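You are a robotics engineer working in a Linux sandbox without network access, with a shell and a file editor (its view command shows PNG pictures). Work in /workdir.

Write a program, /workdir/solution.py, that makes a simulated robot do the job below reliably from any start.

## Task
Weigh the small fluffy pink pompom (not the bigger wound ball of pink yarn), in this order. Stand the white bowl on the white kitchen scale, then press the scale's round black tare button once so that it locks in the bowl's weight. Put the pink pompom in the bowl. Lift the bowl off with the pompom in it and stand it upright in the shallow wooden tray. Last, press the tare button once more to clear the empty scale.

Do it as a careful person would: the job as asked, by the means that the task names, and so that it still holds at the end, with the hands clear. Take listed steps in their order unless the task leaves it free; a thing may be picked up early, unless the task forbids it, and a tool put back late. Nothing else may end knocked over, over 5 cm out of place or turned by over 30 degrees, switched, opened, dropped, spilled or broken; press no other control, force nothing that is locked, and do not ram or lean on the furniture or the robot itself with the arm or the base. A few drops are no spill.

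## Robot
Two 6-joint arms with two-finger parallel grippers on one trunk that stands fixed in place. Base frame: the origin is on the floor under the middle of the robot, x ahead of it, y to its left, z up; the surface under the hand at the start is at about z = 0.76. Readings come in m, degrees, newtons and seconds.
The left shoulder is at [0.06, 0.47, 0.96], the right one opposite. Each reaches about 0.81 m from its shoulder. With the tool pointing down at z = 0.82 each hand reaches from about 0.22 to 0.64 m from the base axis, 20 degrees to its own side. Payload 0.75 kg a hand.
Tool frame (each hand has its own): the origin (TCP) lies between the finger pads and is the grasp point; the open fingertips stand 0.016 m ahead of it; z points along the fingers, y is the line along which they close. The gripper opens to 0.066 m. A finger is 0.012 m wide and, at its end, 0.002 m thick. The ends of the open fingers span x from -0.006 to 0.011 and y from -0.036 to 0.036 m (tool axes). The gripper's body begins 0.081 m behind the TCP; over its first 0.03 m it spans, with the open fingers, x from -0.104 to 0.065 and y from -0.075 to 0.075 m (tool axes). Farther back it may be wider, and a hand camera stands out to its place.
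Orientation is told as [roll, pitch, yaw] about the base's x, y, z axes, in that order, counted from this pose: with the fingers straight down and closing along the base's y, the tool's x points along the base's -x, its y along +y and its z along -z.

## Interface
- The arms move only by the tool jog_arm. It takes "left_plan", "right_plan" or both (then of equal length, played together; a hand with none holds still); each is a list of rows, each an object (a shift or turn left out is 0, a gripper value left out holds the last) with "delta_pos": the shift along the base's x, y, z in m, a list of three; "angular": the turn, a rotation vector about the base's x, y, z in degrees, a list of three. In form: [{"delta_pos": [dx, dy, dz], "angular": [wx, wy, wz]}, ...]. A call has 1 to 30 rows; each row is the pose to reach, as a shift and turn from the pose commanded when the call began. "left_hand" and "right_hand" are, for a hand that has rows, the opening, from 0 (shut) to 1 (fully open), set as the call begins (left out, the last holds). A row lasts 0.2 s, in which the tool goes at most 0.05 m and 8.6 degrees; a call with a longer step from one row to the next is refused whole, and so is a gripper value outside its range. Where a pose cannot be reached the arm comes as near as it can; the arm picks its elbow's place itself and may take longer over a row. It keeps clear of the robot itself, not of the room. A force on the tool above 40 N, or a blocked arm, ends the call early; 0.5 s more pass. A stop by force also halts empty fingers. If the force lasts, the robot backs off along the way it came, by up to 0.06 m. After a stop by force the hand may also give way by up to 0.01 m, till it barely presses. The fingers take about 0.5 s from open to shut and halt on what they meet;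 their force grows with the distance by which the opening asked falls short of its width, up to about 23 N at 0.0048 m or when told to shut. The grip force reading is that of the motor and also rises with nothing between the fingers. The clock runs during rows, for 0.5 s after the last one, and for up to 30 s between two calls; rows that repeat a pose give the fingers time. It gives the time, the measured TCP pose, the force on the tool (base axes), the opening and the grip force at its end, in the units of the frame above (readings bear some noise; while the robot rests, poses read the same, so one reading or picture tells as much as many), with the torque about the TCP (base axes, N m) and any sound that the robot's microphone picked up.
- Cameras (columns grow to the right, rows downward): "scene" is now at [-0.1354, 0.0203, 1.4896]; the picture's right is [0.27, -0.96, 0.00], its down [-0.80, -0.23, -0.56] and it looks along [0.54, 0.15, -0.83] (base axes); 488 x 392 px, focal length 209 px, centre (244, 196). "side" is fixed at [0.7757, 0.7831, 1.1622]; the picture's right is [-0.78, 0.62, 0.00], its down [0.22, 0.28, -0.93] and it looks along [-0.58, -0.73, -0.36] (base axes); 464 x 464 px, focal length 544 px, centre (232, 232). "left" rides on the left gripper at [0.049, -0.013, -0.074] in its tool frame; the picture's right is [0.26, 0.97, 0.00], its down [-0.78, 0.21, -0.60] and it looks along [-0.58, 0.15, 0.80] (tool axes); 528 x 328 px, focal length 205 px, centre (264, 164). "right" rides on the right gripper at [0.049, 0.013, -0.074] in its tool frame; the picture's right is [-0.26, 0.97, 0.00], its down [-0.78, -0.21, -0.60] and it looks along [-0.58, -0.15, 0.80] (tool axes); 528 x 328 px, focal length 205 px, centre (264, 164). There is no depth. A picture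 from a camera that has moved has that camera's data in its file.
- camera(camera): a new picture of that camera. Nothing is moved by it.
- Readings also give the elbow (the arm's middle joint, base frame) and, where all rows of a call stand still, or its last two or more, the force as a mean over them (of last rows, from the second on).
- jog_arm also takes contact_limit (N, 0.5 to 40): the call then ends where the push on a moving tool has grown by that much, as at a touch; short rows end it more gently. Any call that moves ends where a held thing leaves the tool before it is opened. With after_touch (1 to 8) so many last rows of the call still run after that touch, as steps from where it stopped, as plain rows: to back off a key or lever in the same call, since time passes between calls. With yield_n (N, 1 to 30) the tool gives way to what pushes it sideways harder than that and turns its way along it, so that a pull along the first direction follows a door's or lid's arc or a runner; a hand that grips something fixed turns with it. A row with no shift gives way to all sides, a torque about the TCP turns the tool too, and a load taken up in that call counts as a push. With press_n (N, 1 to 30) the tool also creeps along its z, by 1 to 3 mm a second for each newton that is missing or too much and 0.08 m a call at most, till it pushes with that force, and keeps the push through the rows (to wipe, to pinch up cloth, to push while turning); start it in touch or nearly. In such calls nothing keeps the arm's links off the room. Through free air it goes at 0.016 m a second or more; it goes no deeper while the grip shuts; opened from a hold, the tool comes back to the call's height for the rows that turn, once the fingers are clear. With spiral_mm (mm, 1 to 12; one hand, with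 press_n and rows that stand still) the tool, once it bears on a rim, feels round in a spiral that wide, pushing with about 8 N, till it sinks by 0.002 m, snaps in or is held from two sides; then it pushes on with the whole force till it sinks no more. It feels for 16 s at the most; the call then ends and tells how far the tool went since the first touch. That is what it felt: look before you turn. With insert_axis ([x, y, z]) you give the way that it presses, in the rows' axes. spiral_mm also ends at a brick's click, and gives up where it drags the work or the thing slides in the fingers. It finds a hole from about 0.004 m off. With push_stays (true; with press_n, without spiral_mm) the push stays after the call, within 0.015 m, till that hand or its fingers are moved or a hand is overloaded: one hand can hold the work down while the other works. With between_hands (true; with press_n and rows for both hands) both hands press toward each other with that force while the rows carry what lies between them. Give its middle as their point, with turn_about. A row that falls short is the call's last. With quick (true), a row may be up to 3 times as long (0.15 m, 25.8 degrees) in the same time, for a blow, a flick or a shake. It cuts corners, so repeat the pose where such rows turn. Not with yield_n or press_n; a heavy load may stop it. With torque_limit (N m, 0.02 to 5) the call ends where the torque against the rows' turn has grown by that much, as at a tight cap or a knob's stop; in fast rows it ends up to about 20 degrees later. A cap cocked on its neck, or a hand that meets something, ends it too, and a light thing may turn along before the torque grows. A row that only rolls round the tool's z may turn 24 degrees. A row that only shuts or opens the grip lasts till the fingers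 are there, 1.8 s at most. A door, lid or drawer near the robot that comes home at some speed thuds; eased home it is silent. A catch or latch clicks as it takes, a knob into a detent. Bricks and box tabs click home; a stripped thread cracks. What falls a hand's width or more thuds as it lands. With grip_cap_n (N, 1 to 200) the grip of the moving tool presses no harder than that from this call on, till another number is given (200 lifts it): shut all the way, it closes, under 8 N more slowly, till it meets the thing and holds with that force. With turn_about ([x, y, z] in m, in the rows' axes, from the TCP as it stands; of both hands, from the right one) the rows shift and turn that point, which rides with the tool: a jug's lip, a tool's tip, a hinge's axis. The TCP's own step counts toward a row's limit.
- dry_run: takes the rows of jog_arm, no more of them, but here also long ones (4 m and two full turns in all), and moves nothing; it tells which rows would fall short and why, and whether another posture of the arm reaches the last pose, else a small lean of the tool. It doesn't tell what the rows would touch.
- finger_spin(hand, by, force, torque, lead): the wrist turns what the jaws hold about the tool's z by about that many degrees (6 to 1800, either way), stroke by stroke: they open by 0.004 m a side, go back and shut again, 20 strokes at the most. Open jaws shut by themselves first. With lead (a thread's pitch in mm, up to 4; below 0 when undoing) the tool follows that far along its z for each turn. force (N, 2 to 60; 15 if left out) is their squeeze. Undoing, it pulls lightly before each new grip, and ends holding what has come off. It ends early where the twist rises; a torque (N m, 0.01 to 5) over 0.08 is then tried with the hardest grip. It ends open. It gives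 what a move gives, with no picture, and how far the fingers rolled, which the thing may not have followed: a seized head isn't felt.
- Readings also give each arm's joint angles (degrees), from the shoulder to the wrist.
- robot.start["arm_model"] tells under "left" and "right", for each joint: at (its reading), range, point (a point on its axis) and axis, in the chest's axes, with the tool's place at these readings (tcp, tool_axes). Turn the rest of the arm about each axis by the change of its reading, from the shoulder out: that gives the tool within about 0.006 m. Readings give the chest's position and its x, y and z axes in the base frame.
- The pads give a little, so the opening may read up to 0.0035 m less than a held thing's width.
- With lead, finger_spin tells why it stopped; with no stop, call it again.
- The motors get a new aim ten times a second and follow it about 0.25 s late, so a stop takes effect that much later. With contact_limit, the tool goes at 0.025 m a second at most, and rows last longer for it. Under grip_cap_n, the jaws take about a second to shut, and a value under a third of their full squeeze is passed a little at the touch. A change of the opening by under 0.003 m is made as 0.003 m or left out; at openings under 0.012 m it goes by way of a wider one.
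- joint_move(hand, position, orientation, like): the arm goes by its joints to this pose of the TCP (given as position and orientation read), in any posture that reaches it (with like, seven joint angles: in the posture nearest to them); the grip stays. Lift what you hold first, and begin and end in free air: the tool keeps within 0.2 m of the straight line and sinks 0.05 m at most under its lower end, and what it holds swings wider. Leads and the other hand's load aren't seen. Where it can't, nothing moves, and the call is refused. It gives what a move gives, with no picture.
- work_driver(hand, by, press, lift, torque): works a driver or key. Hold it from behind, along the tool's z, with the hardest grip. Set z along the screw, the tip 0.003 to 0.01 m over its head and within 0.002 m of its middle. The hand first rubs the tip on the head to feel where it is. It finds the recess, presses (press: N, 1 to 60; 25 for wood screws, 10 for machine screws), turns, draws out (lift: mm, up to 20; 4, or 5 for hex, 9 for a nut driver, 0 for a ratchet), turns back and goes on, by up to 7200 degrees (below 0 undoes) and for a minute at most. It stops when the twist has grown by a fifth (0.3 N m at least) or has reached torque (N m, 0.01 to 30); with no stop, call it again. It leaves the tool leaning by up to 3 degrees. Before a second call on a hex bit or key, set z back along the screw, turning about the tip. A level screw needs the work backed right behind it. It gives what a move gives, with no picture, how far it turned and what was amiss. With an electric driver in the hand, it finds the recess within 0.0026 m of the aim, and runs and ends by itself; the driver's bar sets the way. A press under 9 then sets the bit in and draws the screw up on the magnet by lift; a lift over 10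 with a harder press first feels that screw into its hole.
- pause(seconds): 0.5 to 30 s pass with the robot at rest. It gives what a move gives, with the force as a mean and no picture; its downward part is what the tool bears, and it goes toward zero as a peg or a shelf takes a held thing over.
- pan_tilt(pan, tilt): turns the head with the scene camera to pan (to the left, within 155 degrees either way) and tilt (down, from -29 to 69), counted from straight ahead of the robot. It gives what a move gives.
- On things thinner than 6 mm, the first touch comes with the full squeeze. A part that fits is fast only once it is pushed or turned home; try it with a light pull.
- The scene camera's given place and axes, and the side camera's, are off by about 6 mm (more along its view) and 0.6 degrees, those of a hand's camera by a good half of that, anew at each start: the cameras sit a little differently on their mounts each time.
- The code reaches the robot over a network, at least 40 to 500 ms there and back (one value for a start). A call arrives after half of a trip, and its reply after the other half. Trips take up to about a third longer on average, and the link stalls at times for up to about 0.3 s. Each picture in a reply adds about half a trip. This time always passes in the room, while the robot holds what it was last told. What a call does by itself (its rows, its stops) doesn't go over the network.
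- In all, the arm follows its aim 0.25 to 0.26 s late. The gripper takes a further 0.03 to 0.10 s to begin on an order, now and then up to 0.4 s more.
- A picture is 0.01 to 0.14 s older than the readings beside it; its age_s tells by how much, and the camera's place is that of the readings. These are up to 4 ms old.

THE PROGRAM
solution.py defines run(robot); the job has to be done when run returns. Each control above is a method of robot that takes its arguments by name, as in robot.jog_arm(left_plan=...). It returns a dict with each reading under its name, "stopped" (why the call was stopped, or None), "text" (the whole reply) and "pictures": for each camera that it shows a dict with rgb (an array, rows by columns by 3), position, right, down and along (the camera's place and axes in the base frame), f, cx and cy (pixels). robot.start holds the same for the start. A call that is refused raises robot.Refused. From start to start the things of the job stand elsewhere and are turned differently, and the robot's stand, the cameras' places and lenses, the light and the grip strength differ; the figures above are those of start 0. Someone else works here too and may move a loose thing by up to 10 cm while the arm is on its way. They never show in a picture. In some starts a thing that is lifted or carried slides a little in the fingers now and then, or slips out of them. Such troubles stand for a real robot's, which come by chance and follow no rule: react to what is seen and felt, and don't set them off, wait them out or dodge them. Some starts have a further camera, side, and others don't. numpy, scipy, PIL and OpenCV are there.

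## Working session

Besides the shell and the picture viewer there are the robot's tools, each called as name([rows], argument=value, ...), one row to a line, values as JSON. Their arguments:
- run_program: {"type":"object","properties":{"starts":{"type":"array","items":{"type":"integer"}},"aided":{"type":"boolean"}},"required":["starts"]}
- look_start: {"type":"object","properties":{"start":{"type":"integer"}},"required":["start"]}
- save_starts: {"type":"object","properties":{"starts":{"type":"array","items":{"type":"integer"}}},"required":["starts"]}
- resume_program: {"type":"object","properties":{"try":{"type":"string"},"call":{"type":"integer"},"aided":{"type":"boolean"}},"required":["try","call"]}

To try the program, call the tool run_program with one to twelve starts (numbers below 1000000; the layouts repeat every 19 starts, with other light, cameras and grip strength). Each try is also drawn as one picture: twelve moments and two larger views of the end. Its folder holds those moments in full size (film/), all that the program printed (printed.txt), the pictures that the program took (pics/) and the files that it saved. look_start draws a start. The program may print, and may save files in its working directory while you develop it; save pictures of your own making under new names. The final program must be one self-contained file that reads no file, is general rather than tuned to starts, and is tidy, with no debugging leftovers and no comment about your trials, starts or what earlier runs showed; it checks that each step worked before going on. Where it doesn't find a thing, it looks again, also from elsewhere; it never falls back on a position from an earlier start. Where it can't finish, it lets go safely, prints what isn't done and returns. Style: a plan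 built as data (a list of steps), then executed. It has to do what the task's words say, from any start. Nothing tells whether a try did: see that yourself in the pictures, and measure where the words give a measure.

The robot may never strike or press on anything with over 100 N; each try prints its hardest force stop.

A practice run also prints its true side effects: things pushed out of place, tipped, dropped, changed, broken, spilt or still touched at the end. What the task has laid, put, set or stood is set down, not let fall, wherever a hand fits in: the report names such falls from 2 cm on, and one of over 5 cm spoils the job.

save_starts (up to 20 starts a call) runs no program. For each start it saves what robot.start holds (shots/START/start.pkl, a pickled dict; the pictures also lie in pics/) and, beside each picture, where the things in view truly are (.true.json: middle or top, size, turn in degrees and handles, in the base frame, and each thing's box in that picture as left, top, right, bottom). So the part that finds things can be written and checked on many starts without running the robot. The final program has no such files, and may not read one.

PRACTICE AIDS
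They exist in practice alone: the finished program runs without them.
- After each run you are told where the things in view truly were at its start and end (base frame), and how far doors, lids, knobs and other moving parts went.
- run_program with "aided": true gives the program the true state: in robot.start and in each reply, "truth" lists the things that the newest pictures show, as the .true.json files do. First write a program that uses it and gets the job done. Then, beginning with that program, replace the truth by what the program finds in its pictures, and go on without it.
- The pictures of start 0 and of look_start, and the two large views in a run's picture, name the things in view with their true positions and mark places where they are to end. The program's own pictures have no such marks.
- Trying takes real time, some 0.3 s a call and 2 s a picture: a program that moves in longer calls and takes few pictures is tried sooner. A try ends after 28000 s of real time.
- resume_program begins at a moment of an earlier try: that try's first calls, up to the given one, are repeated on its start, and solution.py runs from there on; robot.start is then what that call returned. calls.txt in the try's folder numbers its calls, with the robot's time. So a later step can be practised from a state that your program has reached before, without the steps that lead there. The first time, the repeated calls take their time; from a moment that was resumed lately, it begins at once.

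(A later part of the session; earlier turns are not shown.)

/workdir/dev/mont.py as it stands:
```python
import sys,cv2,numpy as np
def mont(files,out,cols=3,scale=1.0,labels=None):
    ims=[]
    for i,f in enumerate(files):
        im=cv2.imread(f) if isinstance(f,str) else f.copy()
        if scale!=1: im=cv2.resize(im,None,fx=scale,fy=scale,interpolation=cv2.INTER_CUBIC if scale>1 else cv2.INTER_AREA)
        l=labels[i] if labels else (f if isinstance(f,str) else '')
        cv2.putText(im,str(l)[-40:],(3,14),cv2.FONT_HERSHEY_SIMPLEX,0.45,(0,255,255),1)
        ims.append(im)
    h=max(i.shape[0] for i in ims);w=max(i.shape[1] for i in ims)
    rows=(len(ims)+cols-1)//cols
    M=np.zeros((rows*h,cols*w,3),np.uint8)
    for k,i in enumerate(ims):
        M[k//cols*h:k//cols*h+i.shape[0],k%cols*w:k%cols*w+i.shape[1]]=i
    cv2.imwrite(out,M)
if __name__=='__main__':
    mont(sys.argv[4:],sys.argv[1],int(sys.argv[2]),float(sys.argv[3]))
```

```bash
cd /workdir; ls; ls src dev runs; cat dev/mk.sh; cat src/a_head.py src/b_things.py src/c_view.py
```

```text
dev
pics
runs
shots
solution.py
src
start0
dev:
aided1.py
e_scene.py
fing.py
fing2.py
lib.py
m1.png
m2.png
mk.sh
mont.py
ov.py
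prof.py
sol.py
summ.py
v2.py
vlog.py

runs:
002_start0
003_start0
004_start1
004_start14
004_start16
004_start2
004_start4
004_start5
004_start8
004_start9

src:
a_head.py
b_things.py
c_view.py
cd /workdir; cat src/[a-z]_*.py > dev/sol.py
"""Weigh the pink pompom: bowl on the scale, tare, pompom in, bowl to the tray, tare.

The things are found by fitting their outlines to the edges in a picture. The
scene camera tells roughly where they stand; the hand cameras then measure them
against the fingers, because the arms' own readings are too coarse for that.
All lengths are in metres, all angles in degrees.
"""
from dataclasses import dataclass, field, replace
from itertools import product

import cv2
import numpy as np
from scipy.ndimage import map_coordinates
from scipy.spatial.transform import Rotation

TABLE = 0.76
UP = np.array([0.0, 0.0, 1.0])
FINGERS_DOWN = np.diag([-1.0, 1.0, -1.0])
FULL_OPENING = 0.066
FINGERTIP = np.array([0.003, 0.0, 0.016])           # tool frame


# ------------------------------------------------------------------ geometry

def turn(vector):
    """Matrix of a rotation vector."""
    return Rotation.from_rotvec(np.array(vector, float), degrees=True).as_matrix()


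def turn_vector(matrix):
    return Rotation.from_matrix(matrix).as_rotvec(degrees=True)


def heading(angle):
    """Level unit vectors at these angles from the base's x."""
    angle = np.radians(angle)
    return np.stack([np.cos(angle), np.sin(angle), 0 * angle], axis=-1)


def bearing(vector):
    return float(np.degrees(np.arctan2(vector[1], vector[0])))


def length(vector):
    return float(np.linalg.norm(vector))


def unit(vectors):
    return vectors / (np.linalg.norm(vectors, axis=-1, keepdims=True) + 1e-12)


def angle_between(a, b):
    return float(np.degrees(np.arccos(np.clip(unit(a) @ unit(b), -1, 1))))


def level_gap(a, b):
    return length((a - b)[:2])


def ring(centre, radius, count):
    """Points and tangents of a level circle, anticlockwise."""
    angles = np.arange(count) * 360 / count
    return np.add(centre, radius * heading(angles)), heading(angles + 90)


def frame(centre, size, count, corner=0.0):
    """Points and tangents of a level rectangle with round corners, anticlockwise."""
    points, tangents = [], []
    for side in range(4):
        out, along = heading(90.0 * side), heading(90.0 * side + 90)
        depth, span = size[side % 2] / 2, size[1 - side % 2] / 2 - corner
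        steps = max(2, round(count * span / sum(size)))
        for share in (np.arange(steps) + 0.5) / steps * 2 - 1:
            points.append(depth * out + share * span * along)
            tangents.append(along)
        for angle in (90.0 * side + 22, 90.0 * side + 68) if corner else ():
            points.append((depth - corner) * out + span * along + corner * heading(angle))
            tangents.append(heading(angle + 90))
    return np.add(centre, points), np.array(tangents)


def inverted(edge):
    return edge[0], -edge[1]


def joined(*edges):
    return tuple(np.concatenate(part) for part in zip(*edges))


def box_distance(points, size, height):
    """Distance of points from an upright box that stands on the origin."""
    beyond = np.abs(points - [0, 0, height / 2]) - np.array([*size, height]) / 2
    return np.linalg.norm(np.maximum(beyond, 0), axis=1) + np.minimum(beyond.max(axis=1), 0)


# ---------------------------------------------------------------- the things
# Each has its origin in the middle of its underside. An outline is a set of edge
# points with tangents that have the brighter side on their left, seen from above.

@dataclass
class Pose:
    position: np.ndarray
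    axes: np.ndarray = field(default_factory=lambda: np.eye(3))

    def place(self, points):
        return np.asarray(points) @ self.axes.T + self.position

    def local(self, points):
        return (np.asarray(points) - self.position) @ self.axes

    def shifted(self, shift):
        return replace(self, position=self.position + shift)

    @property
    def tilt(self):
        return angle_between(self.axes[:, 2], UP)


class Scale:
    name = "scale"
    size, height = (0.22, 0.17), 0.018
    yaws = range(0, 360, 6)
    pan = np.array([0.022, 0.0, height])
    button = np.array([-0.086, -0.055, height + 0.003])
    display, display_size = np.array([-0.086, 0.0, height]), (0.024, 0.060)
    edges = joined(frame([0, 0, height - 0.001], size, 56, corner=0.02),
                   inverted(frame(display, display_size, 18)),
                   inverted(ring(button - 0.001 * UP, 0.009, 10)))

    def outline(self, eye):
        return self.edges

    def distance(self, points):
        return box_distance(points, self.size, self.height)


class Tray:
    name = "tray"
    size, inside, height, floor = (0.26, 0.17), (0.244, 0.154), 0.03, 0.004
    yaws = range(0, 180, 4)
    edges = joined(frame([0, 0, height], size, 56), inverted(frame([0, 0, height], inside, 40)))

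    def outline(self, eye):
        return self.edges

    def distance(self, points):
        hollow = box_distance(points - self.floor * UP, self.inside, 1.0)
        return np.maximum(box_distance(points, self.size, self.height), -hollow)


class Bowl:
    name = "bowl"
    radius, height, floor, foot = 0.075, 0.068, 0.008, 0.032
    size = (2 * radius, 2 * radius)
    yaws = (0,)
    edges = ring([0, 0, height - 0.0015], radius, 72)
    profile = np.array([[0.075, 0.066], [0.0735, 0.057], [0.0705, 0.047], [0.066, 0.037],
                        [0.059, 0.027], [0.049, 0.017], [0.032, 0.0]])
    hull = np.concatenate([ring([0, 0, z], r, 24)[0] for r, z in profile])

    def outline(self, eye):
        """The rim; where the wall shows beyond it, only every other point of it."""
        return self.edges

    def distance(self, points):
        return np.linalg.norm(points[:, None] - self.hull, axis=2).min(axis=1)


class Pompom:
    name = "pompom"
    radius = 0.02


SCALE, TRAY, BOWL, POMPOM = Scale(), Tray(), Bowl(), Pompom()


# ------------------------------------------------------------------ pictures

class View:
    """A picture, its camera, and which of its pixels the robot leaves free."""

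    def __init__(self, picture, shift=(0.0, 0.0, 0.0)):
        self.rgb = np.asarray(picture["rgb"], np.float32)
        self.camera = Pose(np.add(picture["position"], shift),
                           np.array([picture[k] for k in ("right", "down", "along")], float).T)
        self.focal = picture["f"]
        self.middle = np.array([picture["cx"], picture["cy"]]) - 0.5
        self.free = np.ones(self.rgb.shape[:2], np.uint8)
        self.shade = np.log(cv2.GaussianBlur(self.rgb @ np.float32([0.1, 0.3, 0.6]), (0, 0), 0.8) + 20)
        self.slope = np.gradient(self.shade)[::-1]

    def project(self, points):
        seen = self.camera.local(points)
        return self.middle + self.focal * seen[..., :2] / np.maximum(seen[..., 2:], 0.005)

    def rays(self, pixels):
        across = (np.asarray(pixels) - self.middle) / self.focal
        return unit(np.concatenate([across, np.ones_like(across[..., :1])], -1) @ self.camera.axes.T)

    def normals(self, points, tangents):
        """Unit vectors in the picture that point across edges, to their brighter side."""
        along = unit(self.project(points + 1e-4 * tangents) - self.project(points))
        return np.stack([along[:, 1], -along[:, 0]], axis=1)

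    def hide(self, points, margin=3):
        """Mark the convex hull of these points as covered."""
        pixels = np.clip(self.project(points), -5000, 5000).astype(np.int32)
        hull = cv2.convexHull(pixels)
        cv2.fillConvexPoly(self.free, hull, 0)
        cv2.polylines(self.free, [hull], True, 0, 2 * margin)

    def shows(self, pixels):
        column, row = np.moveaxis(np.round(pixels).astype(int), -1, 0)
        rows, columns = self.free.shape
        inside = (column > 1) & (column < columns - 2) & (row > 1) & (row < rows - 2)
        return inside & (self.free[row.clip(0, rows - 1), column.clip(0, columns - 1)] > 0)

    @staticmethod
    def sample(image, pixels):
        return map_coordinates(image, [pixels[..., 1], pixels[..., 0]], order=1, mode="nearest")

    def edges_near(self, points, tangents, reach):
        """For each outline point the picture's matching edge within reach (pixels).

        Returns the edges' pixels, the normals, and weights from 0 (none) to 1 (clear).
        """
        pixels, normals = self.project(points), self.normals(points, tangents)
        steps = np.linspace(-reach - 0.5, reach + 0.5, 2 * round(3 * reach) + 5)
        probes = pixels[:, None] + steps[:, None] * normals[:, None]
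        slope = np.stack([self.sample(part, probes) for part in self.slope], axis=-1)
        rise = (slope * normals[:, None]).sum(axis=-1)
        peak = (rise > np.roll(rise, 1, 1)) & (rise >= np.roll(rise, -1, 1)) & self.shows(probes)
        peak &= rise > 0.88 * np.linalg.norm(slope, axis=-1)
        peak[:, [0, -1]] = False
        merit = np.sqrt(np.abs(rise)) * peak * np.exp(-0.5 * (steps / reach) ** 2)
        best = np.arange(len(points)), merit.argmax(axis=1)
        return probes[best], normals, np.clip(rise[best] / 0.035, 0, 1) * peak[best]


def align(view, outline, values, expected, spread, reaches):
    """Vary values until outline(values) lies on the picture's edges.

    Each value is held to what is expected by its spread. Returns the values, the
    share of the visible outline that lies on edges, and the share that is visible.
    """
    values, spread = np.array(values, float), np.array(spread, float)
    for reach in reaches:
        targets, normals, weights = view.edges_near(*outline(values), reach)

        def misses(trial):
            return ((view.project(outline(trial)[0]) - targets) * normals).sum(axis=1)

        miss = misses(values)
        slopes = np.stack([misses(values + 0.01 * step) - miss for step in np.diag(spread)], 1) / 0.01
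        step, noise = np.zeros(len(values)), 0.7 + 0.35 * reach
        for _ in range(4):
            trust = weights / (1 + ((miss + slopes @ step) / (0.6 * noise)) ** 2) / noise ** 2
            step = -np.linalg.solve(slopes.T * trust @ slopes + np.eye(len(values)),
                                    slopes.T * trust @ miss + (values - expected) / spread)
        values += step * spread
    points, tangents = outline(values)
    visible = view.shows(view.project(points))
    weights = view.edges_near(points, tangents, 1.3)[2]
    return values, weights[visible].sum() / max(1, visible.sum()), visible.mean()


def candidates(view, thing, centre, half_size, cell, count):
    """Likely (x, y, yaw) of a thing whose underside is level with centre."""
    xs, ys = (np.arange(c - h - 0.17, c + h + 0.17, cell) for c, h in zip(centre, half_size))
    grid = np.stack(np.meshgrid(xs, ys, [centre[2] + thing.height], indexing="ij"), -1)[:, :, 0]
    pixels = view.project(grid)
    shown = view.shows(pixels)
    slope = np.stack(np.gradient(cv2.GaussianBlur(view.sample(view.shade, pixels), (0, 0), 0.7)), -1)
    slope *= shown[..., None] / np.hypot(np.linalg.norm(slope, axis=-1, keepdims=True), 0.05)
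    strength = np.linalg.norm(slope, axis=-1)
    answers = []
    for angle in range(0, 360, 15):
        match = np.maximum(slope @ heading(angle)[:2] / (strength + 1e-9), 0) ** 6 * strength
        match = cv2.GaussianBlur(cv2.dilate(match.astype(np.float32), np.ones((3, 3))), (0, 0), 0.8)
        answers.append(np.where(shown, match, 0.3).astype(np.float32))
    border = int(0.17 / cell)
    rows, columns = len(xs) - 2 * border, len(ys) - 2 * border
    scores = np.zeros((len(thing.yaws), rows, columns), np.float32)
    for score, yaw in zip(scores, thing.yaws):
        points, tangents = (part @ turn(yaw * UP).T for part in thing.edges)
        for (row, column), tangent in zip(np.round(points[:, :2] / cell).astype(int) + border, tangents):
            answer = answers[round((bearing(tangent) + 90) / 15) % 24]
            score += answer[row:row + rows, column:column + columns]
    found, gap = [], max(2, round(0.012 / cell))
    for _ in range(count):
        k, row, column = np.unravel_index(scores.argmax(), scores.shape)
        found.append((xs[row + border], ys[column + border], thing.yaws[k]))
        scores[max(0, k - 2):k + 3, max(0, row - gap):row + gap + 1, max(0, column - gap):column + gap + 1] = 0
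    return found
```

```bash
cd /workdir; cat dev/aided1.py; cat dev/lib.py; cat dev/fing2.py; cat dev/e_scene.py
```

```text
import numpy as np, os, time, pickle
from scipy.spatial.transform import Rotation as Rot
D0=np.diag([-1.,1,-1])
def Rof(o): return Rot.from_euler('xyz',o,degrees=True).as_matrix()@D0
def rv(v): return Rot.from_rotvec(v,degrees=True).as_matrix()
SH={'left':np.array([.06,.47]),'right':np.array([.06,-.47])}
def az(h,p): d=np.array(p[:2])-SH[h]; return np.degrees(np.arctan2(d[1],d[0]))
def ori(yaw,lean=0,toward=0):
    t=np.radians(toward)
    return rv(lean*np.array([np.sin(t),-np.cos(t),0]))@rv([0,0,yaw])@D0
def run(robot):
    st={'r':robot.start}; log=[]; mlog=[]
    T={}
    def truth(r):
        for t in r['truth']:
            if t['name']=='pompom' and t['top_z']-t['centre'][2]>0.026: continue
            if 'centre' in t: T[t['name']]=t
    tt=robot.start['truth']
    print(type(tt)); truth(robot.start)
    cmd={h:[np.array(robot.start[h+'_position']),Rof(robot.start[h+'_orientation'])] for h in SH}
    def jog(h,d,w=(0,0,0),grip=None,step=0.03,hold=0,**kw):
        d=np.array(d,float); w=np.array(w,float)
        n=int(max(1,np.ceil(np.linalg.norm(d)/step),np.ceil(np.linalg.norm(w)/6)))
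        rows=[{'delta_pos':list(map(float,d*k/n)),'angular':list(map(float,w*k/n))} for k in list(range(1,n+1))+[n]*hold]
        a={h+'_plan':rows}
        if grip is not None: a[h+'_hand']=grip
        r=robot.jog_arm(**a,**kw); st['r']=r
        cmd[h]=[cmd[h][0]+d,rv(w)@cmd[h][1]]
        mlog.append((h,cmd[h],{k:v for k,v in r.items() if k not in('pictures','truth')}))
        print('  ',h,np.round(d,3),kw,'pos',r[h+'_position'],'cmd-pos',np.round(cmd[h][0]-r[h+'_position'],4),'F',r[h+'_ft_force'],'w',r[h+'_width'],r[h+'_finger_force'],r[h+'_joint angles'],r['stopped'],r['time_s'])
        extra=[l for l in r['text'].split('\n') if not l.startswith(('left_','right_','chest','head','time_s')) and 'joints allow' not in l]
        if extra: print('     TEXT',extra)
        return r
    def move(h,p,R,grip=None,n=3,tol=0.003,**kw):
        print(h,'to',np.round(p,3))
        for i in range(n):
            r=st['r']
            d=np.array(p)-np.array(r[h+'_position'])
            w=Rot.from_matrix(R@Rof(r[h+'_orientation']).T).as_rotvec(degrees=True)
            if i and np.linalg.norm(d)<tol: break
            r=jog(h,d,w,grip,**kw)
            if r['stopped']: break
        return r
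    def pic(label,*cams):
        for c in cams:
            if c=='side': continue
            r=robot.camera(camera=c); truth(r)
            log.append(dict(label=label,cam=c,pic=r['pictures'][c],truth=r['truth'],state={k:v for k,v in st['r'].items() if k not in('pictures','truth')}))
        print('PIC',label,[(T[k]['centre'],T[k].get('tilt')) for k in ('cereal bowl','pompom','wooden tray','kitchen scale') if k in T])
    def u(a): return np.array([np.cos(np.radians(a)),np.sin(np.radians(a)),0])
    Z=np.array([0,0,1.])
    home={'left':[0.30,0.42,1.05],'right':[0.30,-0.42,1.05]}
    for h in home: move(h,home[h],ori(0),n=1)
    pic('home','left','right')
    st['r']=robot.pan_tilt(pan=0,tilt=58)
    pic('survey','scene')
    pan=np.array(T['kitchen scale']['centre'])+[0.022,0,0]; pan[2]=0.778
    def carry(h,src,dst,a0,a1,zc):
        sg=1 if h=='right' else -1
        R0=ori(a0-90*sg,19,a0); R1=ori(a1-90*sg,19,a1)
        G=lambda: np.array([*T['cereal bowl']['centre'][:2],src[2]])-0.070*u(a0)+Z*0.051
        move(h,G()-0.11*R0[:,2],R0,grip=1.0,n=2); pic('bowl high',h)
        move(h,G()-0.055*R0[:,2],R0,grip=0.7); pic('bowl low',h)
        g=G()
        move(h,g,R0,contact_limit=12); pic('bowl at',h)
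        jog(h,[0,0,0],grip=0.0,hold=4); pic('bowl shut',h,'side')
        g1=g*[1,1,0]+Z*(zc+0.051)
        move(h,g1,R0,step=0.015); pic('bowl lifted',h,'side','scene')
        g=dst-0.070*u(a1)+Z*0.051
        move(h,g*[1,1,0]+Z*(zc+0.051),R1,step=0.02); pic('bowl over',h,'side','scene')
        for k in range(6):
            z=st['r'][h+'_position'][2]
            r=jog(h,[0,0,-0.03],step=0.005,contact_limit=6)
            if r['stopped'] and z-r[h+'_position'][2]<0.002 and k: break
        pic('bowl down',h,'side')
        jog(h,[0,0,0],grip=0.6,hold=4); pic('bowl open',h)
        move(h,g-0.08*R1[:,2],R1,n=1); pic('bowl left',h,'side')
    def press():
        h='right'; b=np.array(T['kitchen scale tare button']['handles'][0]); R=ori(0,8,az(h,b))
        move(h,b+Z*0.12,R,grip=0.0); pic('button high',h)
        move(h,b+Z*0.045,R); pic('button low',h,'side')
        r=jog(h,[0,0,-0.05],step=0.005,contact_limit=8); pic('button pressed',h,'side')
        move(h,b+Z*0.12,R); pic('button after',h,'scene')
        move(h,home[h],ori(0),grip=1.0,n=1)
    b=np.array(T['cereal bowl']['centre']); b[2]=0.76
    a1=az('right',pan)
    carry('right',b,pan,a1,a1,0.80)
    press()
    h='left'; p=np.array(T['pompom']['centre']); R=ori(0)
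    move(h,p+Z*0.14,R,grip=1.0); pic('pom high',h)
    p=np.array(T['pompom']['centre'])
    move(h,p+Z*0.06,R); pic('pom low',h)
    p=np.array(T['pompom']['centre'])
    move(h,p+Z*0.003,R,contact_limit=12); pic('pom at',h)
    jog(h,[0,0,0],grip=0.0,hold=6,grip_cap_n=5); pic('pom shut',h,'side')
    move(h,p+Z*0.11,R); pic('pom lifted',h,'side')
    b=np.array(T['cereal bowl']['centre']); a=az(h,b); R=ori(0,12,a)
    move(h,b*[1,1,0]+Z*0.89,R); pic('pom over',h,'side','scene')
    move(h,b*[1,1,0]+Z*0.86,R,n=1); move(h,b*[1,1,0]+Z*0.815,R,contact_limit=12); pic('pom in',h,'side')
    jog(h,[0,0,0],grip=0.8,hold=4,grip_cap_n=200); pic('pom open',h)
    move(h,b*[1,1,0]+Z*0.90,R,n=1); pic('pom left',h,'side','scene')
    b=np.array(T['cereal bowl']['centre']); b[2]=0.778
    t=np.array(T['wooden tray']['centre']); t[2]=0.763
    carry('left',b,t,a,-70,0.81)
    move(h,home[h],ori(0),grip=1.0,n=1)
    press()
    pic('end','scene','side')
    pickle.dump((log,mlog),open('log.pkl','wb'))
    print('.'*3000)
import pickle,json,glob,sys,numpy as np,cv2
from scipy.spatial.transform import Rotation as Rot
sys.path.insert(0,'/workdir/dev')
from mont import mont
def load(s):
    d=pickle.load(open(f'/workdir/shots/{s}/start.pkl','rb'))
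    th=[]
    for f in sorted(glob.glob(f'/workdir/shots/{s}/pics/*.true.json')): th+=json.load(open(f))['things']
    return d,tr(th)
def tr(th):
    T={}
    for t in th:
        if t['name']=='pompom' and t['top_z']-t['centre'][2]>0.026: continue
        if 'centre' in t: T[t['name']]=t
    return T
def proj(p,X):
    R=np.array([p['right'],p['down'],p['along']]); c=(np.asarray(X)-p['position'])@R.T
    return np.stack([p['cx']+p['f']*c[...,0]/c[...,2],p['cy']+p['f']*c[...,1]/c[...,2]],-1)
def Rz(d): return Rot.from_euler('z',d,degrees=True).as_matrix()
def circ(c,r,n=60):
    a=np.linspace(0,2*np.pi,n); return np.array(c)+np.stack([r*np.cos(a),r*np.sin(a),0*a],1)
def rect(c,w,h,yaw,z):
    P=np.array([[-w/2,-h/2,0],[w/2,-h/2,0],[w/2,h/2,0],[-w/2,h/2,0],[-w/2,-h/2,0]])@Rz(yaw).T+[c[0],c[1],z]
    return np.concatenate([np.linspace(P[i],P[i+1],10) for i in range(4)])
def models(T):
    o=[]
    if 'cereal bowl' in T:
        b=T['cereal bowl']; o.append(circ([*b['centre'][:2],b['foot_top_z'][1]],0.075))
    if 'kitchen scale' in T:
        s=T['kitchen scale']; o.append(rect(s['centre'],.17,.22,s['yaw'],.778))
    if 'kitchen scale tare button' in T: o.append(circ(T['kitchen scale tare button']['handles'][0],0.01))
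    if 'wooden tray' in T:
        s=T['wooden tray']; o.append(rect(s['centre'],.26,.17,s['yaw'],.79))
    if 'pompom' in T: o.append(circ(T['pompom']['centre'],0.02))
    return o
def draw(p,curves,k=2,col=(0,255,0),im=None):
    if im is None: im=cv2.resize(p['rgb'][...,::-1],None,fx=k,fy=k,interpolation=cv2.INTER_CUBIC)
    for c in curves:
        c=np.asarray(c); c=c[((c-p['position'])@np.array(p['along']))>0.01]
        if len(c)<2: continue
        u=proj(p,c)*k-0.5
        cv2.polylines(im,[np.round(np.clip(u,-1e4,1e4)*16).astype(np.int32)],False,col,1,cv2.LINE_AA,4)
    return im
def runpic(path):
    p=json.load(open(path.replace('.png','.json')))
    p={k:(np.array(v) if isinstance(v,list) else v) for k,v in p.items()}
    p['rgb']=cv2.imread(path)[...,::-1].copy(); return p
D0=np.diag([-1.,1,-1])
def Rof(o): return Rot.from_euler('xyz',o,degrees=True).as_matrix()@D0
def logs(pat='/workdir/runs/00[34]_*'):
    for run in sorted(glob.glob(pat)):
        log,mlog=pickle.load(open(run+'/log.pkl','rb'))
        yield run.split('_start')[1],log,mlog
from lib import *
from scipy.optimize import least_squares
from scipy.ndimage import map_coordinates as mc
def mount(h):
    s=1 if h=='right' else -1
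    A=np.array([[-.257*s,.9664,0],[-.7763,-.2064*s,-.5956],[-.5755,-.1533*s,.8033]])
    return np.array([.0488,.013*s,-.0738]),A
def pr(X,c,A): 
    q=(X-c)@A.T; return 204.7*q[...,:2]/q[...,2:]+[263.5,163.5]
# shape: tipx+, tipx-, tipz, upper dir (2), inner dir (2), thick
def lines(sh,w):
    o=[]
    for sg in(1,-1):
        a=np.array([sh[0],sg*(w/2+sh[7]),.016]); b=np.array([sh[1],sg*w/2,.016]); a0=np.array([sh[0],sg*w/2,.016])
        t=np.linspace(.002,.028,10)[:,None]
        o.append((a+t*[sh[3],sg*sh[4],-1],np.array([sh[3],sg*sh[4],-1])*sg))
        if w>0.03:
            t=np.linspace(.002,.04,10)[:,None]
            o.append((b+t*[sh[5],sg*sh[6],-1],-np.array([sh[5],sg*sh[6],-1])*sg))
            o.append((b+(a0-b)*np.linspace(.2,.8,4)[:,None],(a0-b)*sg))
    return np.concatenate([p for p,d in o]),np.concatenate([np.tile(d/np.linalg.norm(d),(len(p),1)) for p,d in o])
data=[]
for s,log,_ in logs():
    for h in('left','right'):
        L=[(np.log(cv2.GaussianBlur(l['pic']['rgb'].astype(np.float32).mean(2),(0,0),1)+10),l['state'][h+'_width']) for l in log if l['cam']==h and l['label'] in('home','bowl high','bowl low','button low','pom high','pom low','pom left','bowl left')]
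        data.append((s,h,L))
sh=np.array([.006,-.006,0,.17,.35,-.17,0,.002]); off=np.zeros((len(data),3))
for rng in (14,14,10,8,5,3,2):
    obs=[]
    for k,(s,h,L) in enumerate(data):
        c,A=mount(h)
        for g,w in L:
            P,T=lines(sh,w); u=pr(P,c+off[k],A); t=pr(P+1e-4*T,c+off[k],A)-u; t/=np.linalg.norm(t,axis=1)[:,None]; n=np.stack([t[:,1],-t[:,0]],1)
            r=np.arange(-rng,rng+.1,.25); q=u[:,None]+r[None,:,None]*n[:,None]
            v=np.gradient(mc(g,[q[...,1],q[...,0]],order=1,mode='nearest'),axis=1)*4
            i=v.argmax(1); ok=(v.max(1)>.08)&(i>0)&(i<len(r)-1)
            obs.append((k,h,w,q[np.arange(len(i)),i],n,ok))
    def res(x):
        sh=x[:8]; off=x[8:].reshape(-1,3); o=[]
        for k,h,w,q,n,ok in obs:
            c,A=mount(h); o.append((((pr(lines(sh,w)[0],c+off[k],A)-q)*n).sum(1))[ok])
        return np.concatenate(o+[off.ravel()/.01,[sh[2]]])
    r=least_squares(res,np.r_[sh,off.ravel()],loss='cauchy',f_scale=max(.7,rng/4),x_scale=np.r_[.001,.001,1,.1,.1,.1,.1,.001,np.full(off.size,.001)],max_nfev=8); sh=r.x[:8]; off=r.x[8:].reshape(-1,3)
    print(rng,np.round(sh,4),np.median(np.abs(r.fun)),np.mean([o[5].mean() for o in obs]))
for (s,h,L),o in zip(data,off): print(s,h,np.round(o*1000,1))
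print(off.mean(0),off.std(0))
from lib import *
import time
from sol import *
def find(view,thing,z=TABLE):
    out=[]
    for x,y,yaw in candidates(view,thing,[0.43,0,z],(0.27,0.75),0.004,4):
        def outline(v):
            p=Pose(np.array([v[0],v[1],z]),turn(v[2]*UP)); P,T=thing.edges
            return p.place(P),T@p.axes.T
        out.append(align(view,outline,[x,y,yaw],[x,y,yaw],[.02,.02,10],(2,1.5,1,1)))
    return sorted(out,key=lambda o:-o[1]*o[2])
ims=[]
for s in range(19):
    d,T=load(s); p=d['pictures']['scene']; v=View(p); line=f'{s:2d}'; t=time.time()
    for th,n in((SCALE,'kitchen scale'),(TRAY,'wooden tray'),(BOWL,'cereal bowl')):
        o=find(v,th); b=o[0]; tt=T[n]; e=(b[0][:2]-tt['centre'][:2])*1000
        ey=(b[0][2]-tt['yaw']-(90 if th is SCALE else 0)+90)%(180 if th is TRAY else 360)-90
        other=[q[1] for q in o if np.linalg.norm(q[0][:2]-b[0][:2])>0.02]
        line+=f' | {e[0]:5.1f} {e[1]:5.1f} {0 if th is BOWL else ey:5.1f} s={b[1]:.2f} o={max(other,default=0):.2f}'
    print(line,round(time.time()-t,1))
```

```bash
cd /workdir; cat dev/vlog.py dev/mont.py; cd dev; python vlog.py /workdir/runs/004_start4 left,right 5 0.7; ls /workdir/runs/004_start4 /workdir/runs/004_start4/pics | head -70
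```

```text
from lib import *
log,mlog=pickle.load(open(sys.argv[1]+'/log.pkl','rb'))
cams=sys.argv[2].split(',')
L=[l for l in log if l['cam'] in cams]
if len(sys.argv)>5: L=L[int(sys.argv[5]):int(sys.argv[6])]
mont([l['pic']['rgb'][...,::-1] for l in L],'/workdir/dev/m1.png',int(sys.argv[3]),float(sys.argv[4]),[l['label'] for l in L])
import sys,cv2,numpy as np
def mont(files,out,cols=3,scale=1.0,labels=None):
    ims=[]
    for i,f in enumerate(files):
        im=cv2.imread(f) if isinstance(f,str) else f.copy()
        if scale!=1: im=cv2.resize(im,None,fx=scale,fy=scale,interpolation=cv2.INTER_CUBIC if scale>1 else cv2.INTER_AREA)
        l=labels[i] if labels else (f if isinstance(f,str) else '')
        cv2.putText(im,str(l)[-40:],(3,14),cv2.FONT_HERSHEY_SIMPLEX,0.45,(0,255,255),1)
        ims.append(im)
    h=max(i.shape[0] for i in ims);w=max(i.shape[1] for i in ims)
    rows=(len(ims)+cols-1)//cols
    M=np.zeros((rows*h,cols*w,3),np.uint8)
    for k,i in enumerate(ims):
        M[k//cols*h:k//cols*h+i.shape[0],k%cols*w:k%cols*w+i.shape[1]]=i
    cv2.imwrite(out,M)
if __name__=='__main__':
    mont(sys.argv[4:],sys.argv[1],int(sys.argv[2]),float(sys.argv[3]))
/workdir/runs/004_start4:
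calls.txt
film
film.png
log.pkl
pics
printed.txt
solution.py

/workdir/runs/004_start4/pics:
000_left.json
000_left.png
000_right.json
000_right.png
000_scene.json
000_scene.png
000_side.json
000_side.png
004_left.json
004_left.png
005_right.json
005_right.png
007_scene.json
007_scene.png
010_right.json
010_right.png
012_right.json
012_right.png
016_right.json
016_right.png
018_right.json
018_right.png
022_right.json
022_right.png
023_scene.json
023_scene.png
026_right.json
026_right.png
027_scene.json
027_scene.png
030_right.json
030_right.png
032_right.json
032_right.png
035_right.json
035_right.png
038_right.json
038_right.png
042_right.json
042_right.png
044_right.json
044_right.png
048_right.json
048_right.png
049_scene.json
049_scene.png
054_left.json
054_left.png
057_left.json
057_left.png
060_left.json
060_left.png
063_left.json
063_left.png
066_left.json
066_left.png
070_left.json
070_left.png
071_scene.json
071_scene.png
```

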